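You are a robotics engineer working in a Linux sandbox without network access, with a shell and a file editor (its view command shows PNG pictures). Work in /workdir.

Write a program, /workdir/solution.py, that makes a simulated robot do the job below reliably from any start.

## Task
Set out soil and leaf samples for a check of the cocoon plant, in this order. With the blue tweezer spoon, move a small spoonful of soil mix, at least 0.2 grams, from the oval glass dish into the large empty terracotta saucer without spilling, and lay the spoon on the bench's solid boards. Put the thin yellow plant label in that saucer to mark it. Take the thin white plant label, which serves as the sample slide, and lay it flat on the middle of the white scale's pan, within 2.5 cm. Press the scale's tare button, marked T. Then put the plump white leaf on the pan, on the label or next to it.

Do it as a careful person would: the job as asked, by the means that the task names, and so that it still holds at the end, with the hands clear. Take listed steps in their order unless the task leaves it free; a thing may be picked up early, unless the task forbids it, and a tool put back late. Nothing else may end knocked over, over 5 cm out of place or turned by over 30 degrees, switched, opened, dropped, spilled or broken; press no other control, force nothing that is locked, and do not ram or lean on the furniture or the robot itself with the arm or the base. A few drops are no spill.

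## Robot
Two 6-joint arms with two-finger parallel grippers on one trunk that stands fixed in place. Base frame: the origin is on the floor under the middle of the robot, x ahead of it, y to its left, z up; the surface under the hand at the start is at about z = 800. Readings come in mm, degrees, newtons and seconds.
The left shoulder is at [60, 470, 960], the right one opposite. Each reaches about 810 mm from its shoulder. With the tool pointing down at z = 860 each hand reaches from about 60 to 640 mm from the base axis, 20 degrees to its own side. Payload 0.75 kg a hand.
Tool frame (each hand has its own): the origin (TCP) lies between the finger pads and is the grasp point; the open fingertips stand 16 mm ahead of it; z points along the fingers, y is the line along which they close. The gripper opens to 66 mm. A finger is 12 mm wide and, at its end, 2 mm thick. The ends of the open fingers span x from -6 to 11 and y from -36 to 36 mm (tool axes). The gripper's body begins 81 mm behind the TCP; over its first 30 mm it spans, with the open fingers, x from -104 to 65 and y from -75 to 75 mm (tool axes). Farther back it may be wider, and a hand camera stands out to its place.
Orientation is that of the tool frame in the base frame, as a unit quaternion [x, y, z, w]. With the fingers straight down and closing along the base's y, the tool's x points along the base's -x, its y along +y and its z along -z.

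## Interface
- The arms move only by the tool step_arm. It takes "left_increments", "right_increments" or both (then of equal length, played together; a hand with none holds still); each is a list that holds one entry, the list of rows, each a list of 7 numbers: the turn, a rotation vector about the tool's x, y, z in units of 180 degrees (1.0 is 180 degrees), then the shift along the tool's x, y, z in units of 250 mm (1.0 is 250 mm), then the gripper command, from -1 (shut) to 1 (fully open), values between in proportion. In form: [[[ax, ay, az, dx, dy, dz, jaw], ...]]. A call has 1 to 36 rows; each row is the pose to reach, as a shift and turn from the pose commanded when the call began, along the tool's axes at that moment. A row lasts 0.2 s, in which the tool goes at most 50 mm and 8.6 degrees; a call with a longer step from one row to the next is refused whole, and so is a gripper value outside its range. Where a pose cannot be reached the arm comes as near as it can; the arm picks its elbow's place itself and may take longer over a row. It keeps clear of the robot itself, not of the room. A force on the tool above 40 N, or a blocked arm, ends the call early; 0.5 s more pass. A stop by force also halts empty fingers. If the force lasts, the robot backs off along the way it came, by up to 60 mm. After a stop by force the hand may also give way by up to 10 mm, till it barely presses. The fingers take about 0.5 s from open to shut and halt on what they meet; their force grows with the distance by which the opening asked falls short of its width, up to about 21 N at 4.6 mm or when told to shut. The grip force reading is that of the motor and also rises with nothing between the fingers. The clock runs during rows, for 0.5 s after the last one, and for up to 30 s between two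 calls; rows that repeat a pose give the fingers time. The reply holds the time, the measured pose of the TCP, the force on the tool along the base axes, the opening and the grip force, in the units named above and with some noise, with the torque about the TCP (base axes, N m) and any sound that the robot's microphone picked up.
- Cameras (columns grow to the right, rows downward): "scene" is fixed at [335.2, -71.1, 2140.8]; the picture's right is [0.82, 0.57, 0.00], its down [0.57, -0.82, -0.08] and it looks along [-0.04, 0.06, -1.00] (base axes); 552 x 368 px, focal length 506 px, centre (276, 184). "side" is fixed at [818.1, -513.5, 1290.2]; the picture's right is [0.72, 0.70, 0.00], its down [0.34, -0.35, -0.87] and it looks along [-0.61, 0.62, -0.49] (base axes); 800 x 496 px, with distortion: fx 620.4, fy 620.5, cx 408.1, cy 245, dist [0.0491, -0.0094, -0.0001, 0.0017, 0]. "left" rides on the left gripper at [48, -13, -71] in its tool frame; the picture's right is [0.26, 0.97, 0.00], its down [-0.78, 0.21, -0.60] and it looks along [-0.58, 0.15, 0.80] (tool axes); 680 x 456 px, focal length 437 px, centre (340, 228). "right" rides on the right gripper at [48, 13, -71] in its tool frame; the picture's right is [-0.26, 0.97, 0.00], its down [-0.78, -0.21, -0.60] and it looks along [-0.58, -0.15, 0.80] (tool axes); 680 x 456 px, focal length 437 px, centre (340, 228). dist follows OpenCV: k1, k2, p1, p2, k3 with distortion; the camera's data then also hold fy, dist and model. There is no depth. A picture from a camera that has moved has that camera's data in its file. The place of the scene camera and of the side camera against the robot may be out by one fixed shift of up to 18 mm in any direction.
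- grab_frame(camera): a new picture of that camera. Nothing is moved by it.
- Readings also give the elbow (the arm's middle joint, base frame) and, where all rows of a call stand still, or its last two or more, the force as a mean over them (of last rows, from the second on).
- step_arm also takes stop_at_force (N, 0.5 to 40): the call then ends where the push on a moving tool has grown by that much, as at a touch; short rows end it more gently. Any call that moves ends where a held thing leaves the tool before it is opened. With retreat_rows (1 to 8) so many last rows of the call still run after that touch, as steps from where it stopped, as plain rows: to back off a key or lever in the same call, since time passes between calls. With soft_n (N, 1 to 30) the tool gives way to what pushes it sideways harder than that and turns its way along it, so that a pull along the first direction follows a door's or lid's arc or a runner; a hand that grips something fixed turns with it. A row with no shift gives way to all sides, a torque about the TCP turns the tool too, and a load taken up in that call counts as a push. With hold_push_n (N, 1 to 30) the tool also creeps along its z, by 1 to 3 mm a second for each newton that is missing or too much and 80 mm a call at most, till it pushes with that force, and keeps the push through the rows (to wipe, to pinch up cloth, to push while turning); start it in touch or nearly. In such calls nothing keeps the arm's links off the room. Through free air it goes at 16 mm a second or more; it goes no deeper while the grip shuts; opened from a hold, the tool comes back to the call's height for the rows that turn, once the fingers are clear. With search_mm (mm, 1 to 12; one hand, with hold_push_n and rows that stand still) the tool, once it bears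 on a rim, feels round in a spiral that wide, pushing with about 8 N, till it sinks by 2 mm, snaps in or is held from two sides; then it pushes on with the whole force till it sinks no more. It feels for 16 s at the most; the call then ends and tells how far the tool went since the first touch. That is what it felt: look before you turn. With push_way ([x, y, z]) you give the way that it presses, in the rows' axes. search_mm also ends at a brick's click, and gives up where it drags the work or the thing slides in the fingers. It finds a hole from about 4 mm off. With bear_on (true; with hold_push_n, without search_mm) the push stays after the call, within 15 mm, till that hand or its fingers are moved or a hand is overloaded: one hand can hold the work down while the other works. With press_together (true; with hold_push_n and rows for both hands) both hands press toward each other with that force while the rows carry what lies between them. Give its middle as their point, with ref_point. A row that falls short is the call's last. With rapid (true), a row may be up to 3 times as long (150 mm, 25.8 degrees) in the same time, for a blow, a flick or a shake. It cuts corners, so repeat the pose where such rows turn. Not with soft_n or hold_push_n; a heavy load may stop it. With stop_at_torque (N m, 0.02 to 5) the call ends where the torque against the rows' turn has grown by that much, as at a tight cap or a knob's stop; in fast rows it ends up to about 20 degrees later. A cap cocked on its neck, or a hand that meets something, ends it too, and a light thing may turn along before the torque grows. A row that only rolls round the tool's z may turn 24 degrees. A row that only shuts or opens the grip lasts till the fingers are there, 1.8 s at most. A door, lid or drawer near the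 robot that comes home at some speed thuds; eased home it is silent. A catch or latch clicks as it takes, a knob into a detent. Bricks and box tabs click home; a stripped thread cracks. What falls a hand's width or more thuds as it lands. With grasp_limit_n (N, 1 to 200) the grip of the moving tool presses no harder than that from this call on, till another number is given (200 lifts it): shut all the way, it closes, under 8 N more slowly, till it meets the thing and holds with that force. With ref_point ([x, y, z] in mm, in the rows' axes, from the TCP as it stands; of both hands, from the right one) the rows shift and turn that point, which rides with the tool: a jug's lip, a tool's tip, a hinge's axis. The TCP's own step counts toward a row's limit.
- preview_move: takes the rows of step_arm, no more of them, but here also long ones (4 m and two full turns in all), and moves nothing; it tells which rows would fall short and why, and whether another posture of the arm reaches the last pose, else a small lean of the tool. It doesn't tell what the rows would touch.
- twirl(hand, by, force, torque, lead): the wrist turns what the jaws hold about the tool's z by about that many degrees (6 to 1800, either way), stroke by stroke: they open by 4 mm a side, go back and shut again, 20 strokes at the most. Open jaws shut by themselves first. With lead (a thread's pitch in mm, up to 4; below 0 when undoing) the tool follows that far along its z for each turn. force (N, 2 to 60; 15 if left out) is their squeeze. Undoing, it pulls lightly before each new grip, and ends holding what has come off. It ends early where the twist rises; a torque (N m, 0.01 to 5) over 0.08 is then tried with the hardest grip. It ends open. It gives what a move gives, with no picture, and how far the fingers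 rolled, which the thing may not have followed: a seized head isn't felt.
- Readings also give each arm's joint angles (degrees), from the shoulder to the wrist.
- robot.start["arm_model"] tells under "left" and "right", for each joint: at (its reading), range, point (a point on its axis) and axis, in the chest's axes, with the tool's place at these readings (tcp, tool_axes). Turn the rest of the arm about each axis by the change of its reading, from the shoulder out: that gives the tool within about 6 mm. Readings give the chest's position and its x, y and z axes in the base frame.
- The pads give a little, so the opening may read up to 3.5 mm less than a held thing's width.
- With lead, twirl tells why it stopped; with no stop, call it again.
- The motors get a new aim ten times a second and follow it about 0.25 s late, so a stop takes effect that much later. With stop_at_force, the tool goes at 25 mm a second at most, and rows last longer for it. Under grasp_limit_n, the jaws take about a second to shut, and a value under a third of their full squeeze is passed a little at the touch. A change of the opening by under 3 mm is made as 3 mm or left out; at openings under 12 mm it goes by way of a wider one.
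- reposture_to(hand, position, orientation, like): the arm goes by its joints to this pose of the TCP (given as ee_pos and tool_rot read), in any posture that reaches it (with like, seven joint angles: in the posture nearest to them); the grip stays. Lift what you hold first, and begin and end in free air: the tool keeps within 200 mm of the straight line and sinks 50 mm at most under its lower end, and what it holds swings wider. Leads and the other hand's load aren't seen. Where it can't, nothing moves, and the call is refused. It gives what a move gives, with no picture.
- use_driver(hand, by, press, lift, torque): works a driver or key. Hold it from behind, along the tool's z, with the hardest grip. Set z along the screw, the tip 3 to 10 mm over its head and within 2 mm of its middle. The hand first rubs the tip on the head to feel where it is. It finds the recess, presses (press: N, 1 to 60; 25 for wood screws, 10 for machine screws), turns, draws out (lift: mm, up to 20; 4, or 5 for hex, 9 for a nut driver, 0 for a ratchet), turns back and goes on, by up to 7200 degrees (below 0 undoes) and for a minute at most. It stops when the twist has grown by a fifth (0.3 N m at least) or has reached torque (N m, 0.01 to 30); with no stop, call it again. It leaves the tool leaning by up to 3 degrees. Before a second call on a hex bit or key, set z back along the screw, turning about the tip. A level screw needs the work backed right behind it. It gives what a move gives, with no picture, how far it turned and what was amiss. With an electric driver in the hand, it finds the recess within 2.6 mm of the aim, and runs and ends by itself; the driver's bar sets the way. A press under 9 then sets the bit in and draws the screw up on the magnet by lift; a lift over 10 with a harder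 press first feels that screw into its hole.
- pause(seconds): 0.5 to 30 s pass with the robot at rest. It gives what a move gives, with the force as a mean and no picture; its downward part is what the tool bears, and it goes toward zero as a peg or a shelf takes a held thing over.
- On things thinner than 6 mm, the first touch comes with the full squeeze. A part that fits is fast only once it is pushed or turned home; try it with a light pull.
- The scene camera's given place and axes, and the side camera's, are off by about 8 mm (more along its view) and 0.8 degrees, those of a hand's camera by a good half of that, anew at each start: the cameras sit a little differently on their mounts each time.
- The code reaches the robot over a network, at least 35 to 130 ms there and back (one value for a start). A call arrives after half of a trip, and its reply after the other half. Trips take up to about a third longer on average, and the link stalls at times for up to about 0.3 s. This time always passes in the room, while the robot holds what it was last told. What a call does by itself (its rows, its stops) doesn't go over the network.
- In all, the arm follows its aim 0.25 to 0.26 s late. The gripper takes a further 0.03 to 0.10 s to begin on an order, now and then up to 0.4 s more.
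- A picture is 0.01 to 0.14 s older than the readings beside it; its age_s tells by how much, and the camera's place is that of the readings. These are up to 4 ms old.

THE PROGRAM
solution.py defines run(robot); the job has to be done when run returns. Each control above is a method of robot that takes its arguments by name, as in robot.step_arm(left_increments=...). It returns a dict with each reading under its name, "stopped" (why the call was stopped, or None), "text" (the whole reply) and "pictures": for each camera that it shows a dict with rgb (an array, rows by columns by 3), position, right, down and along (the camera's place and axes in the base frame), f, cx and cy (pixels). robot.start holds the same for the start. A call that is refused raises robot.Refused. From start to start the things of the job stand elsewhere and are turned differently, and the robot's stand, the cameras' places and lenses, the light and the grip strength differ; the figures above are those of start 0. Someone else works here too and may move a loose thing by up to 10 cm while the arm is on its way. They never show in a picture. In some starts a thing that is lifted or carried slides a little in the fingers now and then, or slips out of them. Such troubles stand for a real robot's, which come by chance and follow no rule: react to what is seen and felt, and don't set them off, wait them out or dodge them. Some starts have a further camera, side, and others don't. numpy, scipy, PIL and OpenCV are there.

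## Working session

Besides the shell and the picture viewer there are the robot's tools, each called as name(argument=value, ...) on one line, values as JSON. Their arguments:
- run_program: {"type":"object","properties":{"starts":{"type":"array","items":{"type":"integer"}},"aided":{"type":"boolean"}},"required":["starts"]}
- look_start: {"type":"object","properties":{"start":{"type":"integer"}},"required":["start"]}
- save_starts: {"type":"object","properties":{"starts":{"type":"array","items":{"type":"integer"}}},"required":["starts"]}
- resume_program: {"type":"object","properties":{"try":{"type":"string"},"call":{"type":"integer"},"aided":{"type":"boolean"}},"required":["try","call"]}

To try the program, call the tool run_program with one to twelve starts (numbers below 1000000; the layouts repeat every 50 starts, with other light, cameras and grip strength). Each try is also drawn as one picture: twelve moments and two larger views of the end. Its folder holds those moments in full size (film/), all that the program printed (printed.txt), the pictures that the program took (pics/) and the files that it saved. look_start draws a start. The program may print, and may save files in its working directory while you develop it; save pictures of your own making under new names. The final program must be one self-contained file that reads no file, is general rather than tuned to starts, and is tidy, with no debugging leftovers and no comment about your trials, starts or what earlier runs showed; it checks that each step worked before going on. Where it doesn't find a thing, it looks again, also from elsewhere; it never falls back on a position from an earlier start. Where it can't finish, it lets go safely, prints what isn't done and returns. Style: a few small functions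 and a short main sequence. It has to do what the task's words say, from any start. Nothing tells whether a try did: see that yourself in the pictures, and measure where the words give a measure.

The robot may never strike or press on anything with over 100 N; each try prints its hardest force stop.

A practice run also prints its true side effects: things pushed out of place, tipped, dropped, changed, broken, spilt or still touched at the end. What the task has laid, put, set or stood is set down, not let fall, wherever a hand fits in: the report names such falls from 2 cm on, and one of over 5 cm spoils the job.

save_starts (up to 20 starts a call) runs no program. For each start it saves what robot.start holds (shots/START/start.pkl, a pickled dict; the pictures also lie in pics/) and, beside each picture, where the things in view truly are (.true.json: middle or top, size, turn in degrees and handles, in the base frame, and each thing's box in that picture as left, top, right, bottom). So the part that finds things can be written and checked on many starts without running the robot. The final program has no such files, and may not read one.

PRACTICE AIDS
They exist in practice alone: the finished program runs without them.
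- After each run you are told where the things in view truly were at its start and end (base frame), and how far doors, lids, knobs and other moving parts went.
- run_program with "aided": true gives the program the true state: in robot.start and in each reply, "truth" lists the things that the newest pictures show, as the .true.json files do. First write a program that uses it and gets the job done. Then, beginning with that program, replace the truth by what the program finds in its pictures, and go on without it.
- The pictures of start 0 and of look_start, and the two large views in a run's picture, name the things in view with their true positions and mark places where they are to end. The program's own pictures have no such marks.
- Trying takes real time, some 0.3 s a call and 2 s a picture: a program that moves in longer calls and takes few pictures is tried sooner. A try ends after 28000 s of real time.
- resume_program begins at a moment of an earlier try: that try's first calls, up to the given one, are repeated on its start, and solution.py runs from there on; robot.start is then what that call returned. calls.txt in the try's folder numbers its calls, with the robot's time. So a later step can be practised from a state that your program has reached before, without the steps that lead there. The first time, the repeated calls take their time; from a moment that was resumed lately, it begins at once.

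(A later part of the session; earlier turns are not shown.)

run_program(starts=[2001,2056,2107,2163,2216,2274,2325,2380,2433,2486,2537,2590], aided=true)

```text
start 2001: the program ran to its end; ended at 395 s after 193 calls; force stops 0; side effects: none; picture: runs/035_start2001/film.png
truly, at the start (base frame, mm): tweezer spoon middle [269.0, -293.0, 805.0], turned 88.0 degrees; oval glass dish middle [410.0, -5.0, 826.0], turned 0.0 degrees; pot saucer middle [418.0, -315.0, 810.0], turned -179.0 degrees; potting bench top [460.0, -50.0, 800.0], turned -90.0 degrees; plant label middle [570.0, -180.0, 861.0], turned 0.0 degrees; plant label middle [576.0, 170.0, 848.0], turned 0.0 degrees; kitchen scale pan top [408.0, 240.0, 818.0], turned -90.0 degrees; kitchen scale tare button middle [304.0, 185.0, 819.0], slid to -0.0 (shut 0.0, open 2.0); cocoon plant leaf middle [540.0, 227.0, 805.0], turned -112.0 degrees; kitchen scale middle [390.0, 240.0, 809.0], turned -90.0 degrees; sprung prong of the tweezer spoon middle [261.0, -321.0, 805.0], turned to -0.0 degrees (shut 0.0, open 15.0); little terracotta pot middle [570.0, -180.0, 830.0], turned -90.0 degrees; little terracotta pot middle [620.0, 170.0, 830.0], turned -90.0 degrees; shrivelled leaf middle [543.0, -282.0, 803.0], turned -55.0 degrees
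truly, at the end (base frame, mm): tweezer spoon middle [270.0, -295.0, 805.0], turned 99.0 degrees; oval glass dish middle [410.0, -5.0, 826.0], turned 0.0 degrees; pot saucer middle [418.0, -315.0, 810.0], turned -179.0 degrees; potting bench top [460.0, -50.0, 800.0], turned -90.0 degrees; plant label middle [414.0, -320.0, 809.0], turned -6.0 degrees; plant label middle [409.0, 235.0, 818.0], turned 0.0 degrees; kitchen scale pan top [408.0, 240.0, 818.0], turned -90.0 degrees; kitchen scale tare button middle [304.0, 185.0, 819.0], slid to -0.0 (shut 0.0, open 2.0); cocoon plant leaf middle [409.0, 260.0, 823.0], turned -1.0 degrees; sprung prong of the tweezer spoon middle [268.0, -323.0, 805.0], turned to -0.0 degrees (shut 0.0, open 15.0); kitchen scale middle [390.0, 240.0, 809.0], turned -90.0 degrees; cream glazed pot middle [575.0, -435.0, 858.0], turned -90.0 degrees; lid middle [600.0, 505.0, 894.0], turned -90.0 degrees; shrivelled leaf middle [543.0, -282.0, 803.0], turned -55.0 degrees; fertiliser jar middle [600.0, 505.0, 849.0], turned -90.0 degrees; label drawer middle [417.0, 488.0, 705.0], slid to 0.0 (shut 0.0, open 320.0)
truly, parts that move: kitchen scale tare button slides from 0 (shut) to 2 (open) mm: -0 at the start, -0 to 2 on the way, -0 at the end; sprung prong of the tweezer spoon turns from 0 (shut) to 15 (open) degrees: -0 at the start, -0 to -0 on the way, -0 at the end; cloth drawer slides from 0 (shut) to 320 (open) mm: 0 at the start, 0 to 0 on the way, 0 at the end; tool drawer slides from 0 (shut) to 320 (open) mm: 0 at the start, 0 to 0 on the way, 0 at the end; label drawer slides from 0 (shut) to 320 (open) mm: 0 at the start, 0 to 0 on the way, 0 at the end
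All done.

start 2056: the program ran to its end; ended at 392 s after 208 calls; force stops 0; side effects: none; picture: runs/035_start2056/film.png
truly, at the start (base frame, mm): tweezer spoon middle [275.0, -257.0, 805.0], turned 92.0 degrees; oval glass dish middle [410.0, -55.0, 826.0], turned 0.0 degrees; pot saucer middle [430.0, -260.0, 810.0], turned -90.0 degrees; plant label middle [570.0, -230.0, 861.0], turned 0.0 degrees; plant label middle [576.0, 120.0, 848.0], turned 0.0 degrees; kitchen scale pan top [408.0, 190.0, 818.0], turned -90.0 degrees; kitchen scale tare button middle [304.0, 135.0, 819.0], slid to -0.0 (shut 0.0, open 2.0); cocoon plant leaf middle [539.0, 221.0, 805.0], turned -129.0 degrees; kitchen scale middle [390.0, 190.0, 809.0], turned -90.0 degrees; sprung prong of the tweezer spoon middle [269.0, -285.0, 805.0], turned to -0.0 degrees (shut 0.0, open 15.0); little terracotta pot middle [570.0, -230.0, 830.0], turned -90.0 degrees; shrivelled leaf middle [543.0, -332.0, 803.0], turned -55.0 degrees; little terracotta pot middle [620.0, 120.0, 830.0], turned -90.0 degrees; fertiliser saucer middle [625.0, 290.0, 809.0], turned -90.0 degrees; cream glazed pot middle [575.0, -485.0, 858.0], turned -90.0 degrees; lid middle [600.0, 455.0, 894.0], turned -90.0 degrees
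truly, at the end (base frame, mm): tweezer spoon middle [276.0, -260.0, 805.0], turned 99.0 degrees; oval glass dish middle [410.0, -55.0, 826.0], turned 0.0 degrees; pot saucer middle [430.0, -260.0, 810.0], turned -90.0 degrees; potting bench top [460.0, -100.0, 800.0], turned -90.0 degrees; plant label middle [424.0, -267.0, 805.0], turned -19.0 degrees; plant label middle [410.0, 191.0, 818.0], turned -1.0 degrees; kitchen scale pan top [408.0, 190.0, 818.0], turned -90.0 degrees; kitchen scale tare button middle [304.0, 135.0, 819.0], slid to -0.0 (shut 0.0, open 2.0); cocoon plant leaf middle [408.0, 209.0, 823.0], turned 179.0 degrees; sprung prong of the tweezer spoon middle [274.0, -288.0, 805.0], turned to -0.0 degrees (shut 0.0, open 15.0); kitchen scale middle [390.0, 190.0, 809.0], turned -90.0 degrees; lid middle [600.0, 455.0, 894.0], turned -90.0 degrees; shrivelled leaf middle [543.0, -332.0, 803.0], turned -55.0 degrees; cream glazed pot middle [575.0, -485.0, 858.0], turned -90.0 degrees; fertiliser jar middle [600.0, 455.0, 849.0], turned -90.0 degrees; label drawer middle [417.0, 438.0, 705.0], slid to 0.0 (shut 0.0, open 320.0)
truly, parts that move: kitchen scale tare button slides from 0 (shut) to 2 (open) mm: -0 at the start, -0 to 1.8 on the way, -0 at the end; sprung prong of the tweezer spoon turns from 0 (shut) to 15 (open) degrees: -0 at the start, -0 to -0 on the way, -0 at the end; tool drawer slides from 0 (shut) to 320 (open) mm: 0 at the start, 0 to 0 on the way, 0 at the end; label drawer slides from 0 (shut) to 320 (open) mm: 0 at the start, 0 to 0 on the way, 0 at the end
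All done.

start 2107: the program ran to its end; ended at 385 s after 198 calls; force stops 0; side effects: none; picture: runs/035_start2107/film.png
truly, at the start (base frame, mm): tweezer spoon middle [295.0, -258.0, 805.0], turned 126.0 degrees; oval glass dish middle [410.0, -5.0, 826.0], turned 0.0 degrees; pot saucer middle [430.0, -210.0, 810.0], turned -90.0 degrees; potting bench top [460.0, -50.0, 800.0], turned -90.0 degrees; plant label middle [570.0, -180.0, 861.0], turned 0.0 degrees; plant label middle [576.0, 170.0, 848.0], turned 0.0 degrees; kitchen scale pan top [408.0, 240.0, 818.0], turned -90.0 degrees; kitchen scale tare button middle [304.0, 185.0, 819.0], slid to -0.0 (shut 0.0, open 2.0); cocoon plant leaf middle [548.0, 329.0, 805.0], turned -78.0 degrees; kitchen scale middle [390.0, 240.0, 809.0], turned -90.0 degrees; sprung prong of the tweezer spoon middle [306.0, -285.0, 805.0], turned to -0.0 degrees (shut 0.0, open 15.0); little terracotta pot middle [570.0, -180.0, 830.0], turned -90.0 degrees; little terracotta pot middle [620.0, 170.0, 830.0], turned -90.0 degrees; shrivelled leaf middle [543.0, -282.0, 803.0], turned -55.0 degrees; fertiliser saucer middle [625.0, 340.0, 809.0], turned -90.0 degrees; lid middle [600.0, 505.0, 894.0], turned -90.0 degrees
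truly, at the end (base frame, mm): tweezer spoon middle [296.0, -261.0, 805.0], turned 101.0 degrees; oval glass dish middle [410.0, -5.0, 826.0], turned 0.0 degrees; pot saucer middle [430.0, -210.0, 810.0], turned -90.0 degrees; potting bench top [460.0, -50.0, 800.0], turned -90.0 degrees; plant label middle [424.0, -216.0, 809.0], turned -12.0 degrees; plant label middle [410.0, 238.0, 818.0], turned -1.0 degrees; kitchen scale pan top [408.0, 240.0, 818.0], turned -90.0 degrees; kitchen scale tare button middle [304.0, 185.0, 819.0], slid to -0.0 (shut 0.0, open 2.0); cocoon plant leaf middle [413.0, 261.0, 823.0], turned 0.0 degrees; sprung prong of the tweezer spoon middle [294.0, -290.0, 805.0], turned to -0.0 degrees (shut 0.0, open 15.0); kitchen scale middle [390.0, 240.0, 809.0], turned -90.0 degrees; lid middle [600.0, 505.0, 894.0], turned -90.0 degrees; cream glazed pot middle [575.0, -435.0, 858.0], turned -90.0 degrees; shrivelled leaf middle [543.0, -282.0, 803.0], turned -55.0 degrees; fertiliser jar middle [600.0, 505.0, 849.0], turned -90.0 degrees; fertiliser saucer middle [625.0, 340.0, 809.0], turned -90.0 degrees
truly, parts that move: kitchen scale tare button slides from 0 (shut) to 2 (open) mm: -0 at the start, -0 to 2 on the way, -0 at the end; sprung prong of the tweezer spoon turns from 0 (shut) to 15 (open) degrees: -0 at the start, -0 to -0 on the way, -0 at the end; tool drawer slides from 0 (shut) to 320 (open) mm: 0 at the start, 0 to 0 on the way, 0 at the end
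All done.

start 2163: the program ran to its end; ended at 285 s after 135 calls; force stops 0; side effects: label doesn't lie flat; picture: runs/035_start2163/film.png
truly, at the start (base frame, mm): tweezer spoon middle [286.0, -300.0, 805.0], turned 143.0 degrees; oval glass dish middle [410.0, -5.0, 826.0], turned 0.0 degrees; pot saucer middle [430.0, -210.0, 810.0], turned -90.0 degrees; potting bench top [460.0, -50.0, 800.0], turned -90.0 degrees; plant label middle [570.0, -180.0, 861.0], turned 0.0 degrees; plant label middle [576.0, 170.0, 848.0], turned 0.0 degrees; kitchen scale pan top [408.0, 240.0, 818.0], turned -90.0 degrees; kitchen scale tare button middle [304.0, 185.0, 819.0], slid to -0.0 (shut 0.0, open 2.0); cocoon plant leaf middle [628.0, 249.0, 805.0], turned 35.0 degrees; sprung prong of the tweezer spoon middle [304.0, -322.0, 805.0], turned to -0.0 degrees (shut 0.0, open 15.0); kitchen scale middle [390.0, 240.0, 809.0], turned -90.0 degrees; little terracotta pot middle [570.0, -180.0, 830.0], turned -90.0 degrees; shrivelled leaf middle [543.0, -282.0, 803.0], turned -55.0 degrees; little terracotta pot middle [620.0, 170.0, 830.0], turned -90.0 degrees; cream glazed pot middle [575.0, -435.0, 858.0], turned -90.0 degrees; fertiliser saucer middle [625.0, 340.0, 809.0], turned -90.0 degrees
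truly, at the end (base frame, mm): tweezer spoon middle [286.0, -300.0, 805.0], turned 143.0 degrees; oval glass dish middle [410.0, -5.0, 826.0], turned 0.0 degrees; pot saucer middle [430.0, -210.0, 810.0], turned -90.0 degrees; potting bench top [460.0, -50.0, 800.0], turned -90.0 degrees; plant label middle [570.0, -180.0, 861.0], turned 0.0 degrees; plant label middle [576.0, 170.0, 848.0], turned 0.0 degrees; kitchen scale pan top [408.0, 240.0, 818.0], turned -90.0 degrees; kitchen scale tare button middle [304.0, 185.0, 819.0], slid to -0.0 (shut 0.0, open 2.0); cocoon plant leaf middle [628.0, 249.0, 805.0], turned 35.0 degrees; sprung prong of the tweezer spoon middle [304.0, -322.0, 805.0], turned to -0.0 degrees (shut 0.0, open 15.0); kitchen scale middle [390.0, 240.0, 809.0], turned -90.0 degrees; lid middle [600.0, 505.0, 894.0], turned -90.0 degrees; cream glazed pot middle [575.0, -435.0, 858.0], turned -90.0 degrees; fertiliser jar middle [600.0, 505.0, 849.0], turned -90.0 degrees; shrivelled leaf middle [543.0, -282.0, 803.0], turned -55.0 degrees; fertiliser saucer middle [625.0, 340.0, 809.0], turned -90.0 degrees
truly, parts that move: kitchen scale tare button slides from 0 (shut) to 2 (open) mm: -0 at the start, -0 to -0 on the way, -0 at the end; sprung prong of the tweezer spoon turns from 0 (shut) to 15 (open) degrees: -0 at the start, -0 to -0 on the way, -0 at the end; tool drawer slides from 0 (shut) to 320 (open) mm: 0 at the start, 0 to 0 on the way, 0 at the end; cloth drawer slides from 0 (shut) to 320 (open) mm: 0 at the start, 0 to 0 on the way, 0 at the end
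Trouble: the spoon is not between the fingers
Trouble: the spoon is not between the fingers
Trouble: the spoon is not between the fingers
Trouble: the spoon is not between the fingers
Trouble: the spoon is not between the fingers
Trouble: the spoon is not between the fingers
Not done: soil into the saucer, empty spoon onto the boards, yellow label into the saucer, white label onto the pan, tare, leaf onto the pan

start 2216: the program ran to its end; ended at 383 s after 197 calls; force stops 0; side effects: none; picture: runs/035_start2216/film.png
truly, at the start (base frame, mm): tweezer spoon middle [327.0, -356.0, 805.0], turned 139.0 degrees; oval glass dish middle [460.0, -55.0, 826.0], turned 0.0 degrees; pot saucer middle [480.0, -260.0, 810.0], turned -90.0 degrees; potting bench top [510.0, -100.0, 800.0], turned -90.0 degrees; plant label middle [620.0, -230.0, 861.0], turned 0.0 degrees; plant label middle [626.0, 120.0, 848.0], turned 0.0 degrees; kitchen scale pan top [458.0, 190.0, 818.0], turned -90.0 degrees; kitchen scale tare button middle [354.0, 135.0, 819.0], slid to -0.0 (shut 0.0, open 2.0); cocoon plant leaf middle [718.0, 198.0, 805.0], turned 49.0 degrees; kitchen scale middle [440.0, 190.0, 809.0], turned -90.0 degrees; sprung prong of the tweezer spoon middle [343.0, -379.0, 805.0], turned to -0.0 degrees (shut 0.0, open 15.0); little terracotta pot middle [670.0, 120.0, 830.0], turned -90.0 degrees; little terracotta pot middle [620.0, -230.0, 830.0], turned -90.0 degrees; shrivelled leaf middle [593.0, -332.0, 803.0], turned -55.0 degrees; fertiliser saucer middle [675.0, 290.0, 809.0], turned -90.0 degrees
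truly, at the end (base frame, mm): tweezer spoon middle [328.0, -360.0, 805.0], turned 99.0 degrees; oval glass dish middle [460.0, -55.0, 826.0], turned 0.0 degrees; pot saucer middle [480.0, -260.0, 810.0], turned -90.0 degrees; potting bench top [510.0, -100.0, 800.0], turned -90.0 degrees; plant label middle [477.0, -268.0, 805.0], turned -2.0 degrees; plant label middle [459.0, 189.0, 818.0], turned 30.0 degrees; kitchen scale pan top [458.0, 190.0, 818.0], turned -90.0 degrees; kitchen scale tare button middle [354.0, 135.0, 819.0], slid to -0.0 (shut 0.0, open 2.0); cocoon plant leaf middle [459.0, 171.0, 823.0], turned 9.0 degrees; sprung prong of the tweezer spoon middle [326.0, -389.0, 805.0], turned to -0.0 degrees (shut 0.0, open 15.0); kitchen scale middle [440.0, 190.0, 809.0], turned -90.0 degrees; shrivelled leaf middle [593.0, -332.0, 803.0], turned -55.0 degrees; label drawer middle [467.0, 438.0, 705.0], slid to 0.0 (shut 0.0, open 320.0); cream glazed pot middle [625.0, -485.0, 858.0], turned -90.0 degrees; fertiliser jar middle [650.0, 455.0, 849.0], turned -90.0 degrees; little terracotta pot middle [620.0, -230.0, 830.0], turned -90.0 degrees
truly, parts that move: kitchen scale tare button slides from 0 (shut) to 2 (open) mm: -0 at the start, -0 to 1 on the way, -0 at the end; sprung prong of the tweezer spoon turns from 0 (shut) to 15 (open) degrees: -0 at the start, -0 to -0 on the way, -0 at the end; tool drawer slides from 0 (shut) to 320 (open) mm: 0 at the start, 0 to 0 on the way, 0 at the end; dial turns from 0 (shut) to 355 (open) degrees: 0 at the start, 0 to 0 on the way, 0 at the end; label drawer slides from 0 (shut) to 320 (open) mm: 0 at the start, 0 to 0 on the way, 0 at the end
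All done.

start 2274: the program ran to its end; ended at 432 s after 234 calls; force stops 0; side effects: none; picture: runs/035_start2274/film.png
truly, at the start (base frame, mm): tweezer spoon middle [317.0, -231.0, 805.0], turned 54.0 degrees; oval glass dish middle [460.0, -5.0, 826.0], turned 0.0 degrees; pot saucer middle [482.0, -243.0, 810.0], turned 86.0 degrees; potting bench top [510.0, -50.0, 800.0], turned -90.0 degrees; plant label middle [620.0, -180.0, 861.0], turned 0.0 degrees; plant label middle [626.0, 170.0, 848.0], turned 0.0 degrees; kitchen scale pan top [458.0, 240.0, 818.0], turned -90.0 degrees; kitchen scale tare button middle [354.0, 185.0, 819.0], slid to -0.0 (shut 0.0, open 2.0); cocoon plant leaf middle [661.0, 251.0, 805.0], turned -7.0 degrees; sprung prong of the tweezer spoon middle [295.0, -249.0, 805.0], turned to -0.0 degrees (shut 0.0, open 15.0); kitchen scale middle [440.0, 240.0, 809.0], turned -90.0 degrees; little terracotta pot middle [620.0, -180.0, 830.0], turned -90.0 degrees; shrivelled leaf middle [593.0, -282.0, 803.0], turned -55.0 degrees
truly, at the end (base frame, mm): tweezer spoon middle [322.0, -296.0, 805.0], turned 100.0 degrees; oval glass dish middle [460.0, -5.0, 826.0], turned 0.0 degrees; pot saucer middle [482.0, -243.0, 810.0], turned 86.0 degrees; potting bench top [510.0, -50.0, 800.0], turned -90.0 degrees; plant label middle [482.0, -243.0, 805.0], turned 0.0 degrees; plant label middle [459.0, 238.0, 818.0], turned 0.0 degrees; kitchen scale pan top [458.0, 240.0, 818.0], turned -90.0 degrees; kitchen scale tare button middle [354.0, 185.0, 819.0], slid to -0.0 (shut 0.0, open 2.0); cocoon plant leaf middle [459.0, 260.0, 823.0], turned -2.0 degrees; sprung prong of the tweezer spoon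 middle [320.0, -324.0, 805.0], turned to -0.0 degrees (shut 0.0, open 15.0); kitchen scale middle [440.0, 240.0, 809.0], turned -90.0 degrees; cream glazed pot middle [625.0, -435.0, 858.0], turned -90.0 degrees; lid middle [650.0, 505.0, 894.0], turned -90.0 degrees; shrivelled leaf middle [593.0, -282.0, 803.0], turned -55.0 degrees; fertiliser jar middle [650.0, 505.0, 849.0], turned -90.0 degrees; little terracotta pot middle [620.0, -180.0, 830.0], turned -90.0 degrees
truly, parts that move: kitchen scale tare button slides from 0 (shut) to 2 (open) mm: -0 at the start, -0 to 2 on the way, -0 at the end; sprung prong of the tweezer spoon turns from 0 (shut) to 15 (open) degrees: -0 at the start, -0 to -0 on the way, -0 at the end; label drawer slides from 0 (shut) to 320 (open) mm: 0 at the start, 0 to 0 on the way, 0 at the end; tool drawer slides from 0 (shut) to 320 (open) mm: 0 at the start, 0 to 0 on the way, 0 at the end; cloth drawer slides from 0 (shut) to 320 (open) mm: 0 at the start, 0 to 0 on the way, 0 at the end
All done.

start 2325: the program ran to its end; ended at 388 s after 204 calls; force stops 0; side effects: none; picture: runs/035_start2325/film.png
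truly, at the start (base frame, mm): tweezer spoon middle [374.0, -222.0, 805.0], turned 86.0 degrees; oval glass dish middle [499.0, 52.0, 826.0], turned 180.0 degrees; pot saucer middle [480.0, -160.0, 810.0], turned -90.0 degrees; plant label middle [620.0, -130.0, 861.0], turned 0.0 degrees; plant label middle [626.0, 220.0, 848.0], turned 0.0 degrees; kitchen scale pan top [458.0, 290.0, 818.0], turned -90.0 degrees; kitchen scale tare button middle [354.0, 235.0, 819.0], slid to -0.0 (shut 0.0, open 2.0); cocoon plant leaf middle [587.0, 287.0, 805.0], turned 133.0 degrees; kitchen scale middle [440.0, 290.0, 809.0], turned -90.0 degrees; sprung prong of the tweezer spoon middle [365.0, -249.0, 805.0], turned to -0.0 degrees (shut 0.0, open 15.0); little terracotta pot middle [670.0, 220.0, 830.0], turned -90.0 degrees; little terracotta pot middle [620.0, -130.0, 830.0], turned -90.0 degrees; shrivelled leaf middle [593.0, -232.0, 803.0], turned -55.0 degrees; fertiliser saucer middle [675.0, 390.0, 809.0], turned -90.0 degrees
truly, at the end (base frame, mm): tweezer spoon middle [373.0, -221.0, 805.0], turned 100.0 degrees; oval glass dish middle [499.0, 52.0, 826.0], turned 180.0 degrees; pot saucer middle [480.0, -160.0, 810.0], turned -90.0 degrees; potting bench top [510.0, 0.0, 800.0], turned -90.0 degrees; plant label middle [478.0, -168.0, 805.0], turned 2.0 degrees; plant label middle [458.0, 288.0, 818.0], turned 0.0 degrees; kitchen scale pan top [458.0, 290.0, 818.0], turned -90.0 degrees; kitchen scale tare button middle [354.0, 235.0, 819.0], slid to -0.0 (shut 0.0, open 2.0); cocoon plant leaf middle [454.0, 308.0, 823.0], turned 179.0 degrees; sprung prong of the tweezer spoon middle [371.0, -250.0, 805.0], turned to -0.0 degrees (shut 0.0, open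 15.0); kitchen scale middle [440.0, 290.0, 809.0], turned -90.0 degrees; cream glazed pot middle [625.0, -385.0, 858.0], turned -90.0 degrees; shrivelled leaf middle [593.0, -232.0, 803.0], turned -55.0 degrees; lid middle [650.0, 555.0, 894.0], turned -90.0 degrees; cloth drawer middle [467.0, -533.0, 705.0], slid to 0.0 (shut 0.0, open 320.0); pebble cup middle [625.0, -545.0, 838.0], turned -90.0 degrees
truly, parts that move: kitchen scale tare button slides from 0 (shut) to 2 (open) mm: -0 at the start, -0 to 1.6 on the way, -0 at the end; sprung prong of the tweezer spoon turns from 0 (shut) to 15 (open) degrees: -0 at the start, -0 to -0 on the way, -0 at the end; tool drawer slides from 0 (shut) to 320 (open) mm: 0 at the start, 0 to 0 on the way, 0 at the end; cloth drawer slides from 0 (shut) to 320 (open) mm: 0 at the start, 0 to 0 on the way, 0 at the end
All done.

start 2380: the program ran to its end; ended at 438 s after 224 calls; force stops 0; side effects: none; picture: runs/035_start2380/film.png
truly, at the start (base frame, mm): tweezer spoon middle [286.0, -155.0, 805.0], turned 54.0 degrees; oval glass dish middle [410.0, 45.0, 826.0], turned 0.0 degrees; pot saucer middle [430.0, -160.0, 810.0], turned -90.0 degrees; potting bench top [460.0, 0.0, 800.0], turned -90.0 degrees; plant label middle [570.0, -130.0, 861.0], turned 0.0 degrees; plant label middle [576.0, 220.0, 848.0], turned 0.0 degrees; kitchen scale pan top [408.0, 290.0, 818.0], turned -90.0 degrees; kitchen scale tare button middle [304.0, 235.0, 819.0], slid to -0.0 (shut 0.0, open 2.0); cocoon plant leaf middle [449.0, 396.0, 805.0], turned 165.0 degrees; sprung prong of the tweezer spoon middle [264.0, -173.0, 805.0], turned to -0.0 degrees (shut 0.0, open 15.0); kitchen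 scale middle [390.0, 290.0, 809.0], turned -90.0 degrees; little terracotta pot middle [570.0, -130.0, 830.0], turned -90.0 degrees; tool drawer middle [416.0, 0.0, 705.0], slid to 0.0 (shut 0.0, open 320.0); shrivelled leaf middle [543.0, -232.0, 803.0], turned -55.0 degrees; little terracotta pot middle [620.0, 220.0, 830.0], turned -90.0 degrees; cream glazed pot middle [575.0, -385.0, 858.0], turned -90.0 degrees
truly, at the end (base frame, mm): tweezer spoon middle [295.0, -228.0, 805.0], turned 16.0 degrees; oval glass dish middle [410.0, 45.0, 826.0], turned 0.0 degrees; pot saucer middle [430.0, -160.0, 810.0], turned -90.0 degrees; potting bench top [460.0, 0.0, 800.0], turned -90.0 degrees; plant label middle [428.0, -168.0, 805.0], turned 0.0 degrees; plant label middle [409.0, 289.0, 818.0], turned -1.0 degrees; kitchen scale pan top [408.0, 290.0, 818.0], turned -90.0 degrees; kitchen scale tare button middle [304.0, 235.0, 819.0], slid to -0.0 (shut 0.0, open 2.0); cocoon plant leaf middle [404.0, 314.0, 823.0], turned 147.0 degrees; kitchen scale middle [390.0, 290.0, 809.0], turned -90.0 degrees; sprung prong of the tweezer spoon middle [267.0, -229.0, 805.0], turned to -0.0 degrees (shut 0.0, open 15.0); cream glazed pot middle [575.0, -385.0, 858.0], turned -90.0 degrees; lid middle [600.0, 555.0, 894.0], turned -90.0 degrees; shrivelled leaf middle [543.0, -232.0, 803.0], turned -55.0 degrees; pebble cup middle [575.0, -545.0, 838.0], turned -90.0 degrees; fertiliser jar middle [600.0, 555.0, 849.0], turned -90.0 degrees
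truly, parts that move: kitchen scale tare button slides from 0 (shut) to 2 (open) mm: -0 at the start, -0 to 2 on the way, -0 at the end; sprung prong of the tweezer spoon turns from 0 (shut) to 15 (open) degrees: -0 at the start, -0 to -0 on the way, -0 at the end; tool drawer slides from 0 (shut) to 320 (open) mm: 0 at the start, 0 to 0 on the way, 0 at the end; cloth drawer slides from 0 (shut) to 320 (open) mm: 0 at the start, 0 to 0 on the way, 0 at the end; label drawer slides from 0 (shut) to 320 (open) mm: 0 at the start, 0 to 0 on the way, 0 at the end
Trouble: the right arm has no way to get there
All done.

start 2433: the program ran to its end; ended at 384 s after 204 calls; force stops 0; side effects: none; picture: runs/035_start2433/film.png
truly, at the start (base frame, mm): tweezer spoon middle [294.0, -184.0, 805.0], turned 103.0 degrees; oval glass dish middle [365.0, 57.0, 826.0], turned 6.0 degrees; pot saucer middle [430.0, -160.0, 810.0], turned -90.0 degrees; potting bench top [460.0, 0.0, 800.0], turned -90.0 degrees; plant label middle [570.0, -130.0, 861.0], turned 0.0 degrees; plant label middle [576.0, 220.0, 848.0], turned 0.0 degrees; kitchen scale pan top [408.0, 290.0, 818.0], turned -90.0 degrees; kitchen scale tare button middle [304.0, 235.0, 819.0], slid to -0.0 (shut 0.0, open 2.0); cocoon plant leaf middle [626.0, 298.0, 805.0], turned 172.0 degrees; sprung prong of the tweezer spoon middle [294.0, -212.0, 805.0], turned to -0.0 degrees (shut 0.0, open 15.0); kitchen scale middle [390.0, 290.0, 809.0], turned -90.0 degrees; little terracotta pot middle [570.0, -130.0, 830.0], turned -90.0 degrees; shrivelled leaf middle [543.0, -232.0, 803.0], turned -55.0 degrees; little terracotta pot middle [620.0, 220.0, 830.0], turned -90.0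 degrees; fertiliser saucer middle [625.0, 390.0, 809.0], turned -90.0 degrees; cream glazed pot middle [575.0, -385.0, 858.0], turned -90.0 degrees
truly, at the end (base frame, mm): tweezer spoon middle [294.0, -184.0, 805.0], turned 99.0 degrees; oval glass dish middle [365.0, 57.0, 826.0], turned 6.0 degrees; pot saucer middle [430.0, -160.0, 810.0], turned -90.0 degrees; potting bench top [460.0, 0.0, 800.0], turned -90.0 degrees; plant label middle [432.0, -166.0, 809.0], turned 31.0 degrees; plant label middle [408.0, 291.0, 818.0], turned -1.0 degrees; kitchen scale pan top [408.0, 290.0, 818.0], turned -90.0 degrees; kitchen scale tare button middle [304.0, 235.0, 819.0], slid to -0.0 (shut 0.0, open 2.0); cocoon plant leaf middle [405.0, 269.0, 823.0], turned -151.0 degrees; kitchen scale middle [390.0, 290.0, 809.0], turned -90.0 degrees; sprung prong of the tweezer spoon middle [292.0, -212.0, 805.0], turned to -0.0 degrees (shut 0.0, open 15.0); cream glazed pot middle [575.0, -385.0, 858.0], turned -90.0 degrees; lid middle [600.0, 555.0, 894.0], turned -90.0 degrees; shrivelled leaf middle [543.0, -232.0, 803.0], turned -55.0 degrees; pebble cup middle [575.0, -545.0, 838.0], turned -90.0 degrees; fertiliser jar middle [600.0, 555.0, 849.0], turned -90.0 degrees
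truly, parts that move: kitchen scale tare button slides from 0 (shut) to 2 (open) mm: -0 at the start, -0 to 2 on the way, -0 at the end; sprung prong of the tweezer spoon turns from 0 (shut) to 15 (open) degrees: -0 at the start, -0 to -0 on the way, -0 at the end; tool drawer slides from 0 (shut) to 320 (open) mm: 0 at the start, 0 to 0 on the way, 0 at the end
All done.

start 2486: the program ran to its end; ended at 405 s after 211 calls; force stops 0; side effects: none; picture: runs/035_start2486/film.png
truly, at the start (base frame, mm): tweezer spoon middle [283.0, -332.0, 805.0], turned 78.0 degrees; oval glass dish middle [410.0, -5.0, 826.0], turned 0.0 degrees; pot saucer middle [410.0, -248.0, 810.0], turned 23.0 degrees; potting bench top [460.0, -50.0, 800.0], turned -90.0 degrees; plant label middle [570.0, -180.0, 861.0], turned 0.0 degrees; plant label middle [576.0, 170.0, 848.0], turned 0.0 degrees; kitchen scale pan top [408.0, 240.0, 818.0], turned -90.0 degrees; kitchen scale tare button middle [304.0, 185.0, 819.0], slid to -0.0 (shut 0.0, open 2.0); cocoon plant leaf middle [548.0, 359.0, 805.0], turned -86.0 degrees; kitchen scale middle [390.0, 240.0, 809.0], turned -90.0 degrees; little terracotta pot middle [570.0, -180.0, 830.0], turned -90.0 degrees; little terracotta pot middle [620.0, 170.0, 830.0], turned -90.0 degrees; tool drawer middle [416.0, -50.0, 705.0], slid to 0.0 (shut 0.0, open 320.0); sprung prong of the tweezer spoon middle [271.0, -358.0, 805.0], turned to -0.0 degrees (shut 0.0, open 15.0); shrivelled leaf middle [543.0, -282.0, 803.0], turned -55.0 degrees; fertiliser saucer middle [625.0, 340.0, 809.0], turned -90.0 degrees
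truly, at the end (base frame, mm): tweezer spoon middle [285.0, -332.0, 805.0], turned 99.0 degrees; oval glass dish middle [410.0, -5.0, 826.0], turned 0.0 degrees; pot saucer middle [410.0, -248.0, 810.0], turned 23.0 degrees; potting bench top [460.0, -50.0, 800.0], turned -90.0 degrees; plant label middle [410.0, -259.0, 809.0], turned -3.0 degrees; plant label middle [409.0, 238.0, 818.0], turned 0.0 degrees; kitchen scale pan top [408.0, 240.0, 818.0], turned -90.0 degrees; kitchen scale tare button middle [304.0, 185.0, 819.0], slid to -0.0 (shut 0.0, open 2.0); cocoon plant leaf middle [406.0, 257.0, 823.0], turned 55.0 degrees; sprung prong of the tweezer spoon middle [283.0, -360.0, 805.0], turned to -0.0 degrees (shut 0.0, open 15.0); kitchen scale middle [390.0, 240.0, 809.0], turned -90.0 degrees; cream glazed pot middle [575.0, -435.0, 858.0], turned -90.0 degrees; lid middle [600.0, 505.0, 894.0], turned -90.0 degrees; shrivelled leaf middle [543.0, -282.0, 803.0], turned -55.0 degrees; fertiliser jar middle [600.0, 505.0, 849.0], turned -90.0 degrees; label drawer middle [417.0, 488.0, 705.0], slid to 0.0 (shut 0.0, open 320.0)
truly, parts that move: kitchen scale tare button slides from 0 (shut) to 2 (open) mm: -0 at the start, -0 to 1.7 on the way, -0 at the end; tool drawer slides from 0 (shut) to 320 (open) mm: 0 at the start, 0 to 0 on the way, 0 at the end; sprung prong of the tweezer spoon turns from 0 (shut) to 15 (open) degrees: -0 at the start, -0 to -0 on the way, -0 at the end; cloth drawer slides from 0 (shut) to 320 (open) mm: 0 at the start, 0 to 0 on the way, 0 at the end; label drawer slides from 0 (shut) to 320 (open) mm: 0 at the start, 0 to 0 on the way, 0 at the end
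All done.

start 2537: the program ran to its end; ended at 407 s after 210 calls; force stops 0; side effects: none; picture: runs/035_start2537/film.png
truly, at the start (base frame, mm): tweezer spoon middle [343.0, -278.0, 805.0], turned 134.0 degrees; oval glass dish middle [460.0, 45.0, 826.0], turned 0.0 degrees; pot saucer middle [480.0, -160.0, 810.0], turned -90.0 degrees; potting bench top [510.0, 0.0, 800.0], turned -90.0 degrees; plant label middle [620.0, -130.0, 861.0], turned 0.0 degrees; plant label middle [626.0, 220.0, 848.0], turned 0.0 degrees; kitchen scale pan top [458.0, 290.0, 818.0], turned -90.0 degrees; kitchen scale tare button middle [354.0, 235.0, 819.0], slid to -0.0 (shut 0.0, open 2.0); cocoon plant leaf middle [699.0, 296.0, 805.0], turned -29.0 degrees; kitchen scale middle [440.0, 290.0, 809.0], turned -90.0 degrees; sprung prong of the tweezer spoon middle [357.0, -303.0, 805.0], turned to -0.0 degrees (shut 0.0, open 15.0); little terracotta pot middle [670.0, 220.0, 830.0], turned -90.0 degrees; little terracotta pot middle [620.0, -130.0, 830.0], turned -90.0 degrees; tool drawer middle [466.0, 0.0, 705.0], slid to 0.0 (shut 0.0, open 320.0); shrivelled leaf middle [593.0, -232.0, 803.0], turned -55.0 degrees; fertiliser saucer middle [675.0, 390.0, 809.0], turned -90.0 degrees
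truly, at the end (base frame, mm): tweezer spoon middle [343.0, -282.0, 805.0], turned 100.0 degrees; oval glass dish middle [460.0, 45.0, 826.0], turned 0.0 degrees; pot saucer middle [480.0, -161.0, 810.0], turned -90.0 degrees; potting bench top [510.0, 0.0, 800.0], turned -90.0 degrees; plant label middle [474.0, -168.0, 809.0], turned -10.0 degrees; plant label middle [459.0, 290.0, 818.0], turned 0.0 degrees; kitchen scale pan top [458.0, 290.0, 818.0], turned -90.0 degrees; kitchen scale tare button middle [354.0, 235.0, 819.0], slid to -0.0 (shut 0.0, open 2.0); cocoon plant leaf middle [459.0, 272.0, 823.0], turned 0.0 degrees; sprung prong of the tweezer spoon middle [341.0, -311.0, 805.0], turned to -0.0 degrees (shut 0.0, open 15.0); kitchen scale middle [440.0, 290.0, 809.0], turned -90.0 degrees; cream glazed pot middle [625.0, -385.0, 858.0], turned -90.0 degrees; shrivelled leaf middle [593.0, -232.0, 803.0], turned -55.0 degrees; cloth drawer middle [467.0, -533.0, 705.0], slid to 0.0 (shut 0.0, open 320.0); pebble cup middle [625.0, -545.0, 838.0], turned -90.0 degrees
truly, parts that move: kitchen scale tare button slides from 0 (shut) to 2 (open) mm: -0 at the start, -0 to 1.8 on the way, -0 at the end; sprung prong of the tweezer spoon turns from 0 (shut) to 15 (open) degrees: -0 at the start, -0 to -0 on the way, -0 at the end; tool drawer slides from 0 (shut) to 320 (open) mm: 0 at the start, 0 to 0 on the way, 0 at the end; label drawer slides from 0 (shut) to 320 (open) mm: 0 at the start, 0 to 0 on the way, 0 at the end; cloth drawer slides from 0 (shut) to 320 (open) mm: 0 at the start, 0 to 0 on the way, 0 at the end
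All done.

start 2590: the program ran to its end; ended at 394 s after 200 calls; force stops 0; side effects: none; picture: runs/035_start2590/film.png
truly, at the start (base frame, mm): tweezer spoon middle [311.0, -220.0, 805.0], turned 70.0 degrees; oval glass dish middle [410.0, -5.0, 826.0], turned 0.0 degrees; pot saucer middle [430.0, -210.0, 810.0], turned -90.0 degrees; potting bench top [460.0, -50.0, 800.0], turned -90.0 degrees; plant label middle [570.0, -180.0, 861.0], turned 0.0 degrees; plant label middle [576.0, 170.0, 848.0], turned 0.0 degrees; kitchen scale pan top [408.0, 240.0, 818.0], turned -90.0 degrees; kitchen scale tare button middle [304.0, 185.0, 819.0], slid to -0.0 (shut 0.0, open 2.0); cocoon plant leaf middle [613.0, 251.0, 805.0], turned -7.0 degrees; kitchen scale middle [390.0, 240.0, 809.0], turned -90.0 degrees; sprung prong of the tweezer spoon middle [295.0, -244.0, 805.0], turned to -0.0 degrees (shut 0.0, open 15.0); little terracotta pot middle [620.0, 170.0, 830.0], turned -90.0 degrees; tool drawer middle [416.0, -50.0, 705.0], slid to 0.0 (shut 0.0, open 320.0); little terracotta pot middle [570.0, -180.0, 830.0], turned -90.0 degrees; shrivelled leaf middle [543.0, -282.0, 803.0], turned -55.0 degrees; fertiliser saucer middle [625.0, 340.0, 809.0], turned -90.0 degrees
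truly, at the end (base frame, mm): tweezer spoon middle [310.0, -222.0, 805.0], turned 99.0 degrees; oval glass dish middle [410.0, -5.0, 826.0], turned 0.0 degrees; pot saucer middle [430.0, -210.0, 810.0], turned -90.0 degrees; potting bench top [460.0, -50.0, 800.0], turned -90.0 degrees; plant label middle [424.0, -215.0, 811.0], turned -30.0 degrees; plant label middle [410.0, 237.0, 818.0], turned 1.0 degrees; kitchen scale pan top [408.0, 240.0, 818.0], turned -90.0 degrees; kitchen scale tare button middle [304.0, 185.0, 819.0], slid to -0.0 (shut 0.0, open 2.0); cocoon plant leaf middle [409.0, 263.0, 823.0], turned -1.0 degrees; sprung prong of the tweezer spoon middle [307.0, -250.0, 805.0], turned to -0.0 degrees (shut 0.0, open 15.0); kitchen scale middle [390.0, 240.0, 809.0], turned -90.0 degrees; cream glazed pot middle [575.0, -435.0, 858.0], turned -90.0 degrees; lid middle [600.0, 505.0, 894.0], turned -90.0 degrees; shrivelled leaf middle [543.0, -282.0, 803.0], turned -55.0 degrees; fertiliser jar middle [600.0, 505.0, 849.0], turned -90.0 degrees; label drawer middle [417.0, 488.0, 705.0], slid to 0.0 (shut 0.0, open 320.0)
truly, parts that move: kitchen scale tare button slides from 0 (shut) to 2 (open) mm: -0 at the start, -0 to 2 on the way, -0 at the end; sprung prong of the tweezer spoon turns from 0 (shut) to 15 (open) degrees: -0 at the start, -0 to -0 on the way, -0 at the end; tool drawer slides from 0 (shut) to 320 (open) mm: 0 at the start, 0 to 0 on the way, 0 at the end; label drawer slides from 0 (shut) to 320 (open) mm: 0 at the start, 0 to 0 on the way, 0 at the end; cloth drawer slides from 0 (shut) to 320 (open) mm: 0 at the start, 0 to 0 on the way, 0 at the end
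All done.
```

```bash
cd /workdir && cut -c1-220 runs/035_start2163/dev.txt | sed -n 1,30p; echo; cut -c1-200 runs/035_start2380/dev.txt | sed -n 1,52p; python3 tools/sum.py 035 | cut -c1-250
```

```text
[24 42s] survey right front 221.1 cpu 9 saucer 1.00 432,-209; yellow label 0.97 576,-179; spoon 0.93 285,-298; pot 0.85 572,-178; soil 0.97 409,-6; pot 0.80 743,-298; pot 0.77 437,-241; soil 0.82 373,-9; pot 0.70 415,-18
[26 54s] locate saucer (432.1 -208.2 800.0 | 54 -0) m0.99 true [430.0, -210.0, 810.0] y-90.0 t0
[26 54s]   granules 0
[26 54s] == enough_soil False
[28 57s] locate soil (408.6 -6.6 837.0 | 179 -0) m0.95 true [410.0, -5.0, 826.0] y0.0 t0
[30 61s] locate spoon (285.6 -298.3 805.0 | 143 -0) m0.95 true [286.0, -300.0, 805.0] y143.0 t0
[30 61s]   way cost 0.0 room 23 z axis [-0.59  0.45 -0.67]
[33 71s]   track spoon (281.7 -296.5 805.0 | 143 -0) m0.91 d4.3 true [286.0, -300.0, 805.0] y143.0 t0
[39 78s]   closed in, off by [ 2.2 -0.1  0.4] force [5.4, 0.0, 5.0]
[40 80s]   grip 0 -> 0.0 tip [ 274.4 -289.5  805.5]
[40 80s] PRINT Trouble: the spoon is not between the fingers
[41 82s]   grip 0 -> 0.0 tip [ 274.8 -289.4  805.6]
[42 83s]   grip 26 -> 26.0 tip [ 275.  -289.5  805.7]
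[43 86s] == recover
[45 92s] locate saucer (431.7 -208.2 800.0 | 49 -0) m0.99 true [430.0, -210.0, 810.0] y-90.0 t0
[45 92s]   granules 0
[45 92s] == enough_soil False
[47 96s] locate soil (394.5 -7.0 837.0 | -169 -0) m0.94 true [410.0, -5.0, 826.0] y0.0 t0
[49 100s] locate spoon (285.7 -298.2 805.0 | 143 -0) m0.95 true [286.0, -300.0, 805.0] y143.0 t0
[49 100s]   way cost 0.0 room 23 z axis [-0.59  0.45 -0.67]
[53 110s]   track spoon (281.5 -296.5 805.0 | 143 -0) m0.90 d4.5 true [286.0, -300.0, 805.0] y143.0 t0
[59 118s]   closed in, off by [3.1 0.3 2.4] force [3.8, -0.1, 5.2]
[60 120s]   grip 0 -> 0.0 tip [ 275.2 -288.3  807.5]
[60 120s] PRINT Trouble: the spoon is not between the fingers
[61 121s]   grip 0 -> 0.0 tip [ 275.4 -288.3  807.6]
[62 122s]   grip 26 -> 26.0 tip [ 275.5 -288.1  807.6]
[63 125s] == recover
[65 132s] locate saucer (431.7 -208.5 800.0 | 58 -0) m0.99 true [430.0, -210.0, 810.0] y-90.0 t0
[65 132s]   granules 0
[65 132s] == enough_soil False

[24 43s] survey right front 222.1 cpu 8 saucer 0.99 434,-159; yellow label 0.97 575,-128; pot 0.94 575,-127; soil 0.92 410,42; spoon 0.89 289,-153; pot 0.77 432,-178; pot 0.69 424,-207
[26 54s] locate saucer (433.0 -158.1 800.0 | 74 -0) m0.99 true [430.0, -160.0, 810.0] y-90.0 t0
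[26 54s]   granules 0
[26 54s] == enough_soil False
[28 57s] locate soil (408.1 42.8 837.0 | 179 -0) m0.94 true [410.0, 45.0, 826.0] y0.0 t0
[30 61s] locate spoon (288.8 -151.2 805.0 | 54 -0) m0.94 true [286.0, -155.0, 805.0] y54.0 t0
[30 61s]   way cost 6.6 room 36 z axis [ 0.15  0.21 -0.97]
[32 65s]     ~ tweezer spoon [286.0, -155.0, 805.0] -> [297.0, -231.0, 805.0] 16.0 0
[33 65s]   track spoon None true [297.0, -231.0, 805.0] y16.0 t0
[41 78s] locate spoon (301.8 -228.0 805.0 | 17 -0) m0.91 true [297.0, -231.0, 805.0] y16.0 t0
[41 78s]   way cost 0.0 room 63 z axis [ 0.71  0.21 -0.67]
[46 87s]   track spoon (302.4 -226.6 805.0 | 17 -0) m0.88 d1.6 true [297.0, -231.0, 805.0] y16.0 t0
[52 95s]   closed in, off by [-0.9  1.   0.5] force [-7.6, -8.9, 11.3]
[53 97s]   grip 0 -> 6.6 tip [ 312.  -221.1  805.3]
[54 99s]   way cost 3.0 room 70 z axis [ 0.68  0.39 -0.61]
[57 109s]       held spoon [-6.4  1.8 -2.2] yaw/tilt 29.0 20 exp (321.7 -35.1 926.9 | 30 20) gap 6.6
[57 109s]   track soil (403.0 43.3 837.0 | 177 -0) m0.88 d5.1 true [410.0, 45.0, 826.0] y0.0 t0
[59 121s]   way cost 4.2 room 24 z axis [ 0.57 -0.62 -0.55]
[62 127s]       held spoon [-7.6 -0.4 -0.9] yaw/tilt 5.0 4 exp (361.4 -164.9 871.4 | 6 -4) gap 6.6
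[62 127s]   track saucer (420.6 -139.5 800.0 | 71 -0) m0.80 d22.4 true [430.0, -160.0, 810.0] y-90.0 t0
[64 131s]       held spoon [-6.7 -0.6 -0.7] yaw/tilt 5.0 4 exp (211.6 -266.8 883.1 | 5 -4) gap 6.6
[64 131s] locate saucer (435.7 -155.2 800.0 | -149 -0) m0.98 true [430.0, -160.0, 810.0] y-90.0 t0
[64 131s]   way cost 4.2 room 24 z axis [ 0.57 -0.62 -0.55]
[68 138s]       held spoon [-7.3 -0.5 -0.2] yaw/tilt 4.0 4 exp (365.2 -162.9 868.7 | 5 -4) gap 6.6
[68 138s]   track saucer (437.5 -155.4 800.0 | -149 -0) m0.83 d1.8 true [430.0, -160.0, 810.0] y-90.0 t0
[71 161s] PRINT Trouble: the right arm has no way to get there
[72 168s]   grip 0 -> 6.6 tip [ 380.4 -163.2  879.7]
[75 176s]   grip 26 -> 25.7 tip [ 312.4 -220.6  806.6]
[76 179s] == recover
[78 184s] locate saucer (433.0 -159.0 800.0 | 75 -0) m0.99 true [430.0, -160.0, 810.0] y-90.0 t0
[78 184s]   granules 304
[78 184s] == enough_soil True
[80 188s] locate spoon (300.1 -225.0 805.0 | 16 -0) m0.91 true [295.0, -228.0, 805.0] y16.0 t0
[83 192s] == spoon_put_away True
[86 196s] locate saucer (433.0 -158.7 800.0 | 73 -0) m0.99 true [430.0, -160.0, 810.0] y-90.0 t0
[86 196s] == saucer_marked False
[88 198s] locate saucer (432.9 -159.0 800.0 | 78 -0) m0.99 true [430.0, -160.0, 810.0] y-90.0 t0
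[88 198s]   granules 307
[90 201s] locate yellow label (574.5 -128.6 861.0 | -0 -0) m0.97 true [570.0, -130.0, 861.0] y0.0 t0
[90 201s]   way cost 0.4 room 44 z axis [ 0.42 -0.   -0.91]
[93 206s]   track yellow label (576.4 -129.0 861.0 | 0 -0) m0.98 d1.9 true [570.0, -130.0, 861.0] y0.0 t0
[99 214s]   closed in, off by [0.6 0.1 2.2] force [-13.1, -10.4, 2.3]
[100 216s]   grip 0 -> 15.8 tip [ 576.7 -129.1  858. ]
[101 218s]   way cost 0.5 room 28 z axis [ 0.42  0.   -0.91]
[105 224s]       held yellow label [-6.7 -1.5 -1. ] yaw/tilt 0.0 0 exp (432.7 -167.4 847.0 | 0 0) gap 15.8
[105 224s]   track saucer (434.3 -158.6 800.0 | 78 -0) m0.98 d1.4 true [430.0, -160.0, 810.0] y-90.0 t0
[109 229s]   closed in, off by [0.3 0.8 0.6] force [-3.1, -2.6, 4.8]
[110 230s]   grip 28 -> 27.7 tip [ 434.7 -166.5  813.7]
[111 232s] == mark_saucer None
[114 238s] locate saucer (432.6 -158.9 800.0 | 83 -0) m0.99 true [430.0, -160.0, 810.0] y-90.0 t0
[114 238s] == saucer_marked True
[136 281s] survey left front 218.8 cpu 34 white label 0.97 577,215; scale 0.99 389,285; button 0.97 303,229; small saucer 0.99 625,386; leaf 0.87 448,392; soil 0.96 409,42; pot 0.79 620,214; leaf 0.76
2001 (395s) Sr; g0; g667; g645; 82:off[1.2 0.7 4.5]; Sl; 134:~ white label [576, 170, 848] -> [576, 165, 849] 1 75; m161 [14 -5 ]; m162 [15 -5 ]; m584 [ 5 13 ]
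2056 (392s) Sr; g0; g604; g628; Sl; m164 [14 0 ]; m159 [15 0 ]; m650 [ 7 13 ]
2107 (385s) Sr; g0; g261; g264; Sl; m156 [16 -3 ]; m156 [15 -2 ]; 181:~ cocoon plant leaf [548, 329, 805] -> [551, 328, 805] -79 34; m597 [10 14 ]
2163 (285s) Sr; g0; 40:PRINT Trouble: the spoon is not between the fingers; g0; 60:PRINT Trouble: the spoon is not between the fingers; g0; 80:PRINT Trouble: the spoon is not between the fingers; g0; 96:PRINT Trouble: the spoon is not between the fin
2216 (383s) Sr; g0; g765; g782; Sl; m168 [12 5 ]; m167 [11 4 ]; 172:room-2; 179:~ potL [670, 119, 830] -> [675, 117, 830] -90 0; 180:~ cocoon plant leaf [718, 198, 805] -> [713, 198, 805] -2 31; m593 [ 6 -12 ]
2274 (432s) Sr; g0; 32:~ tweezer spoon [317, -231, 805] -> [318, -289, 805] 44 2; 35:tr spoon None; g397; g408; Sl; m157 [12 -0 ]; m155 [13 0 ]; m611 [ 4 15 ]
2325 (388s) Sr; g0; g352; g411; Sl; m159 [13 -1 ]; m161 [13 -2 ]; m693 [ 3 13 ]
2380 (438s) Sr; g0; 32:~ tweezer spoon [286, -155, 805] -> [297, -231, 805] 16 0; 33:tr spoon None; 62:tr saucer m0.80 d22.4; 71:PRINT Trouble: the right arm has no way to get there; g304; g307; Sl; m159 [14 -2 ]; m160 [14 -2 ]; 207:gap8.9; m620 [ 5 
2433 (384s) Sr; g0; g959; g962; Sl; m162 [12 0 ]; m163 [13 -0 ]; m639 [ 4 -15 ]
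2486 (404s) Sr; g0; g514; g561; Sl; m153 [13 -2 ]; m159 [14 -1 ]; 186:off[ 1.4 -0.6  3.8]; 187:~ cocoon plant leaf [548, 359, 805] -> [546, 362, 805] -33 29; m484 [ 5 10 ]
2537 (407s) Sr; g0; g1010; g1011; Sl; m161 [14 0 ]; m158 [12 -0 ]; 179:room5; m591 [ 4 -11 ]
2590 (394s) Sr; g0; g675; g662; Sl; 134:~ white label [576, 170, 848] -> [576, 166, 848] 1 74; m159 [13 -4 ]; m161 [14 -3 ]; 174:room4; m562 [ 5 14 ]
```

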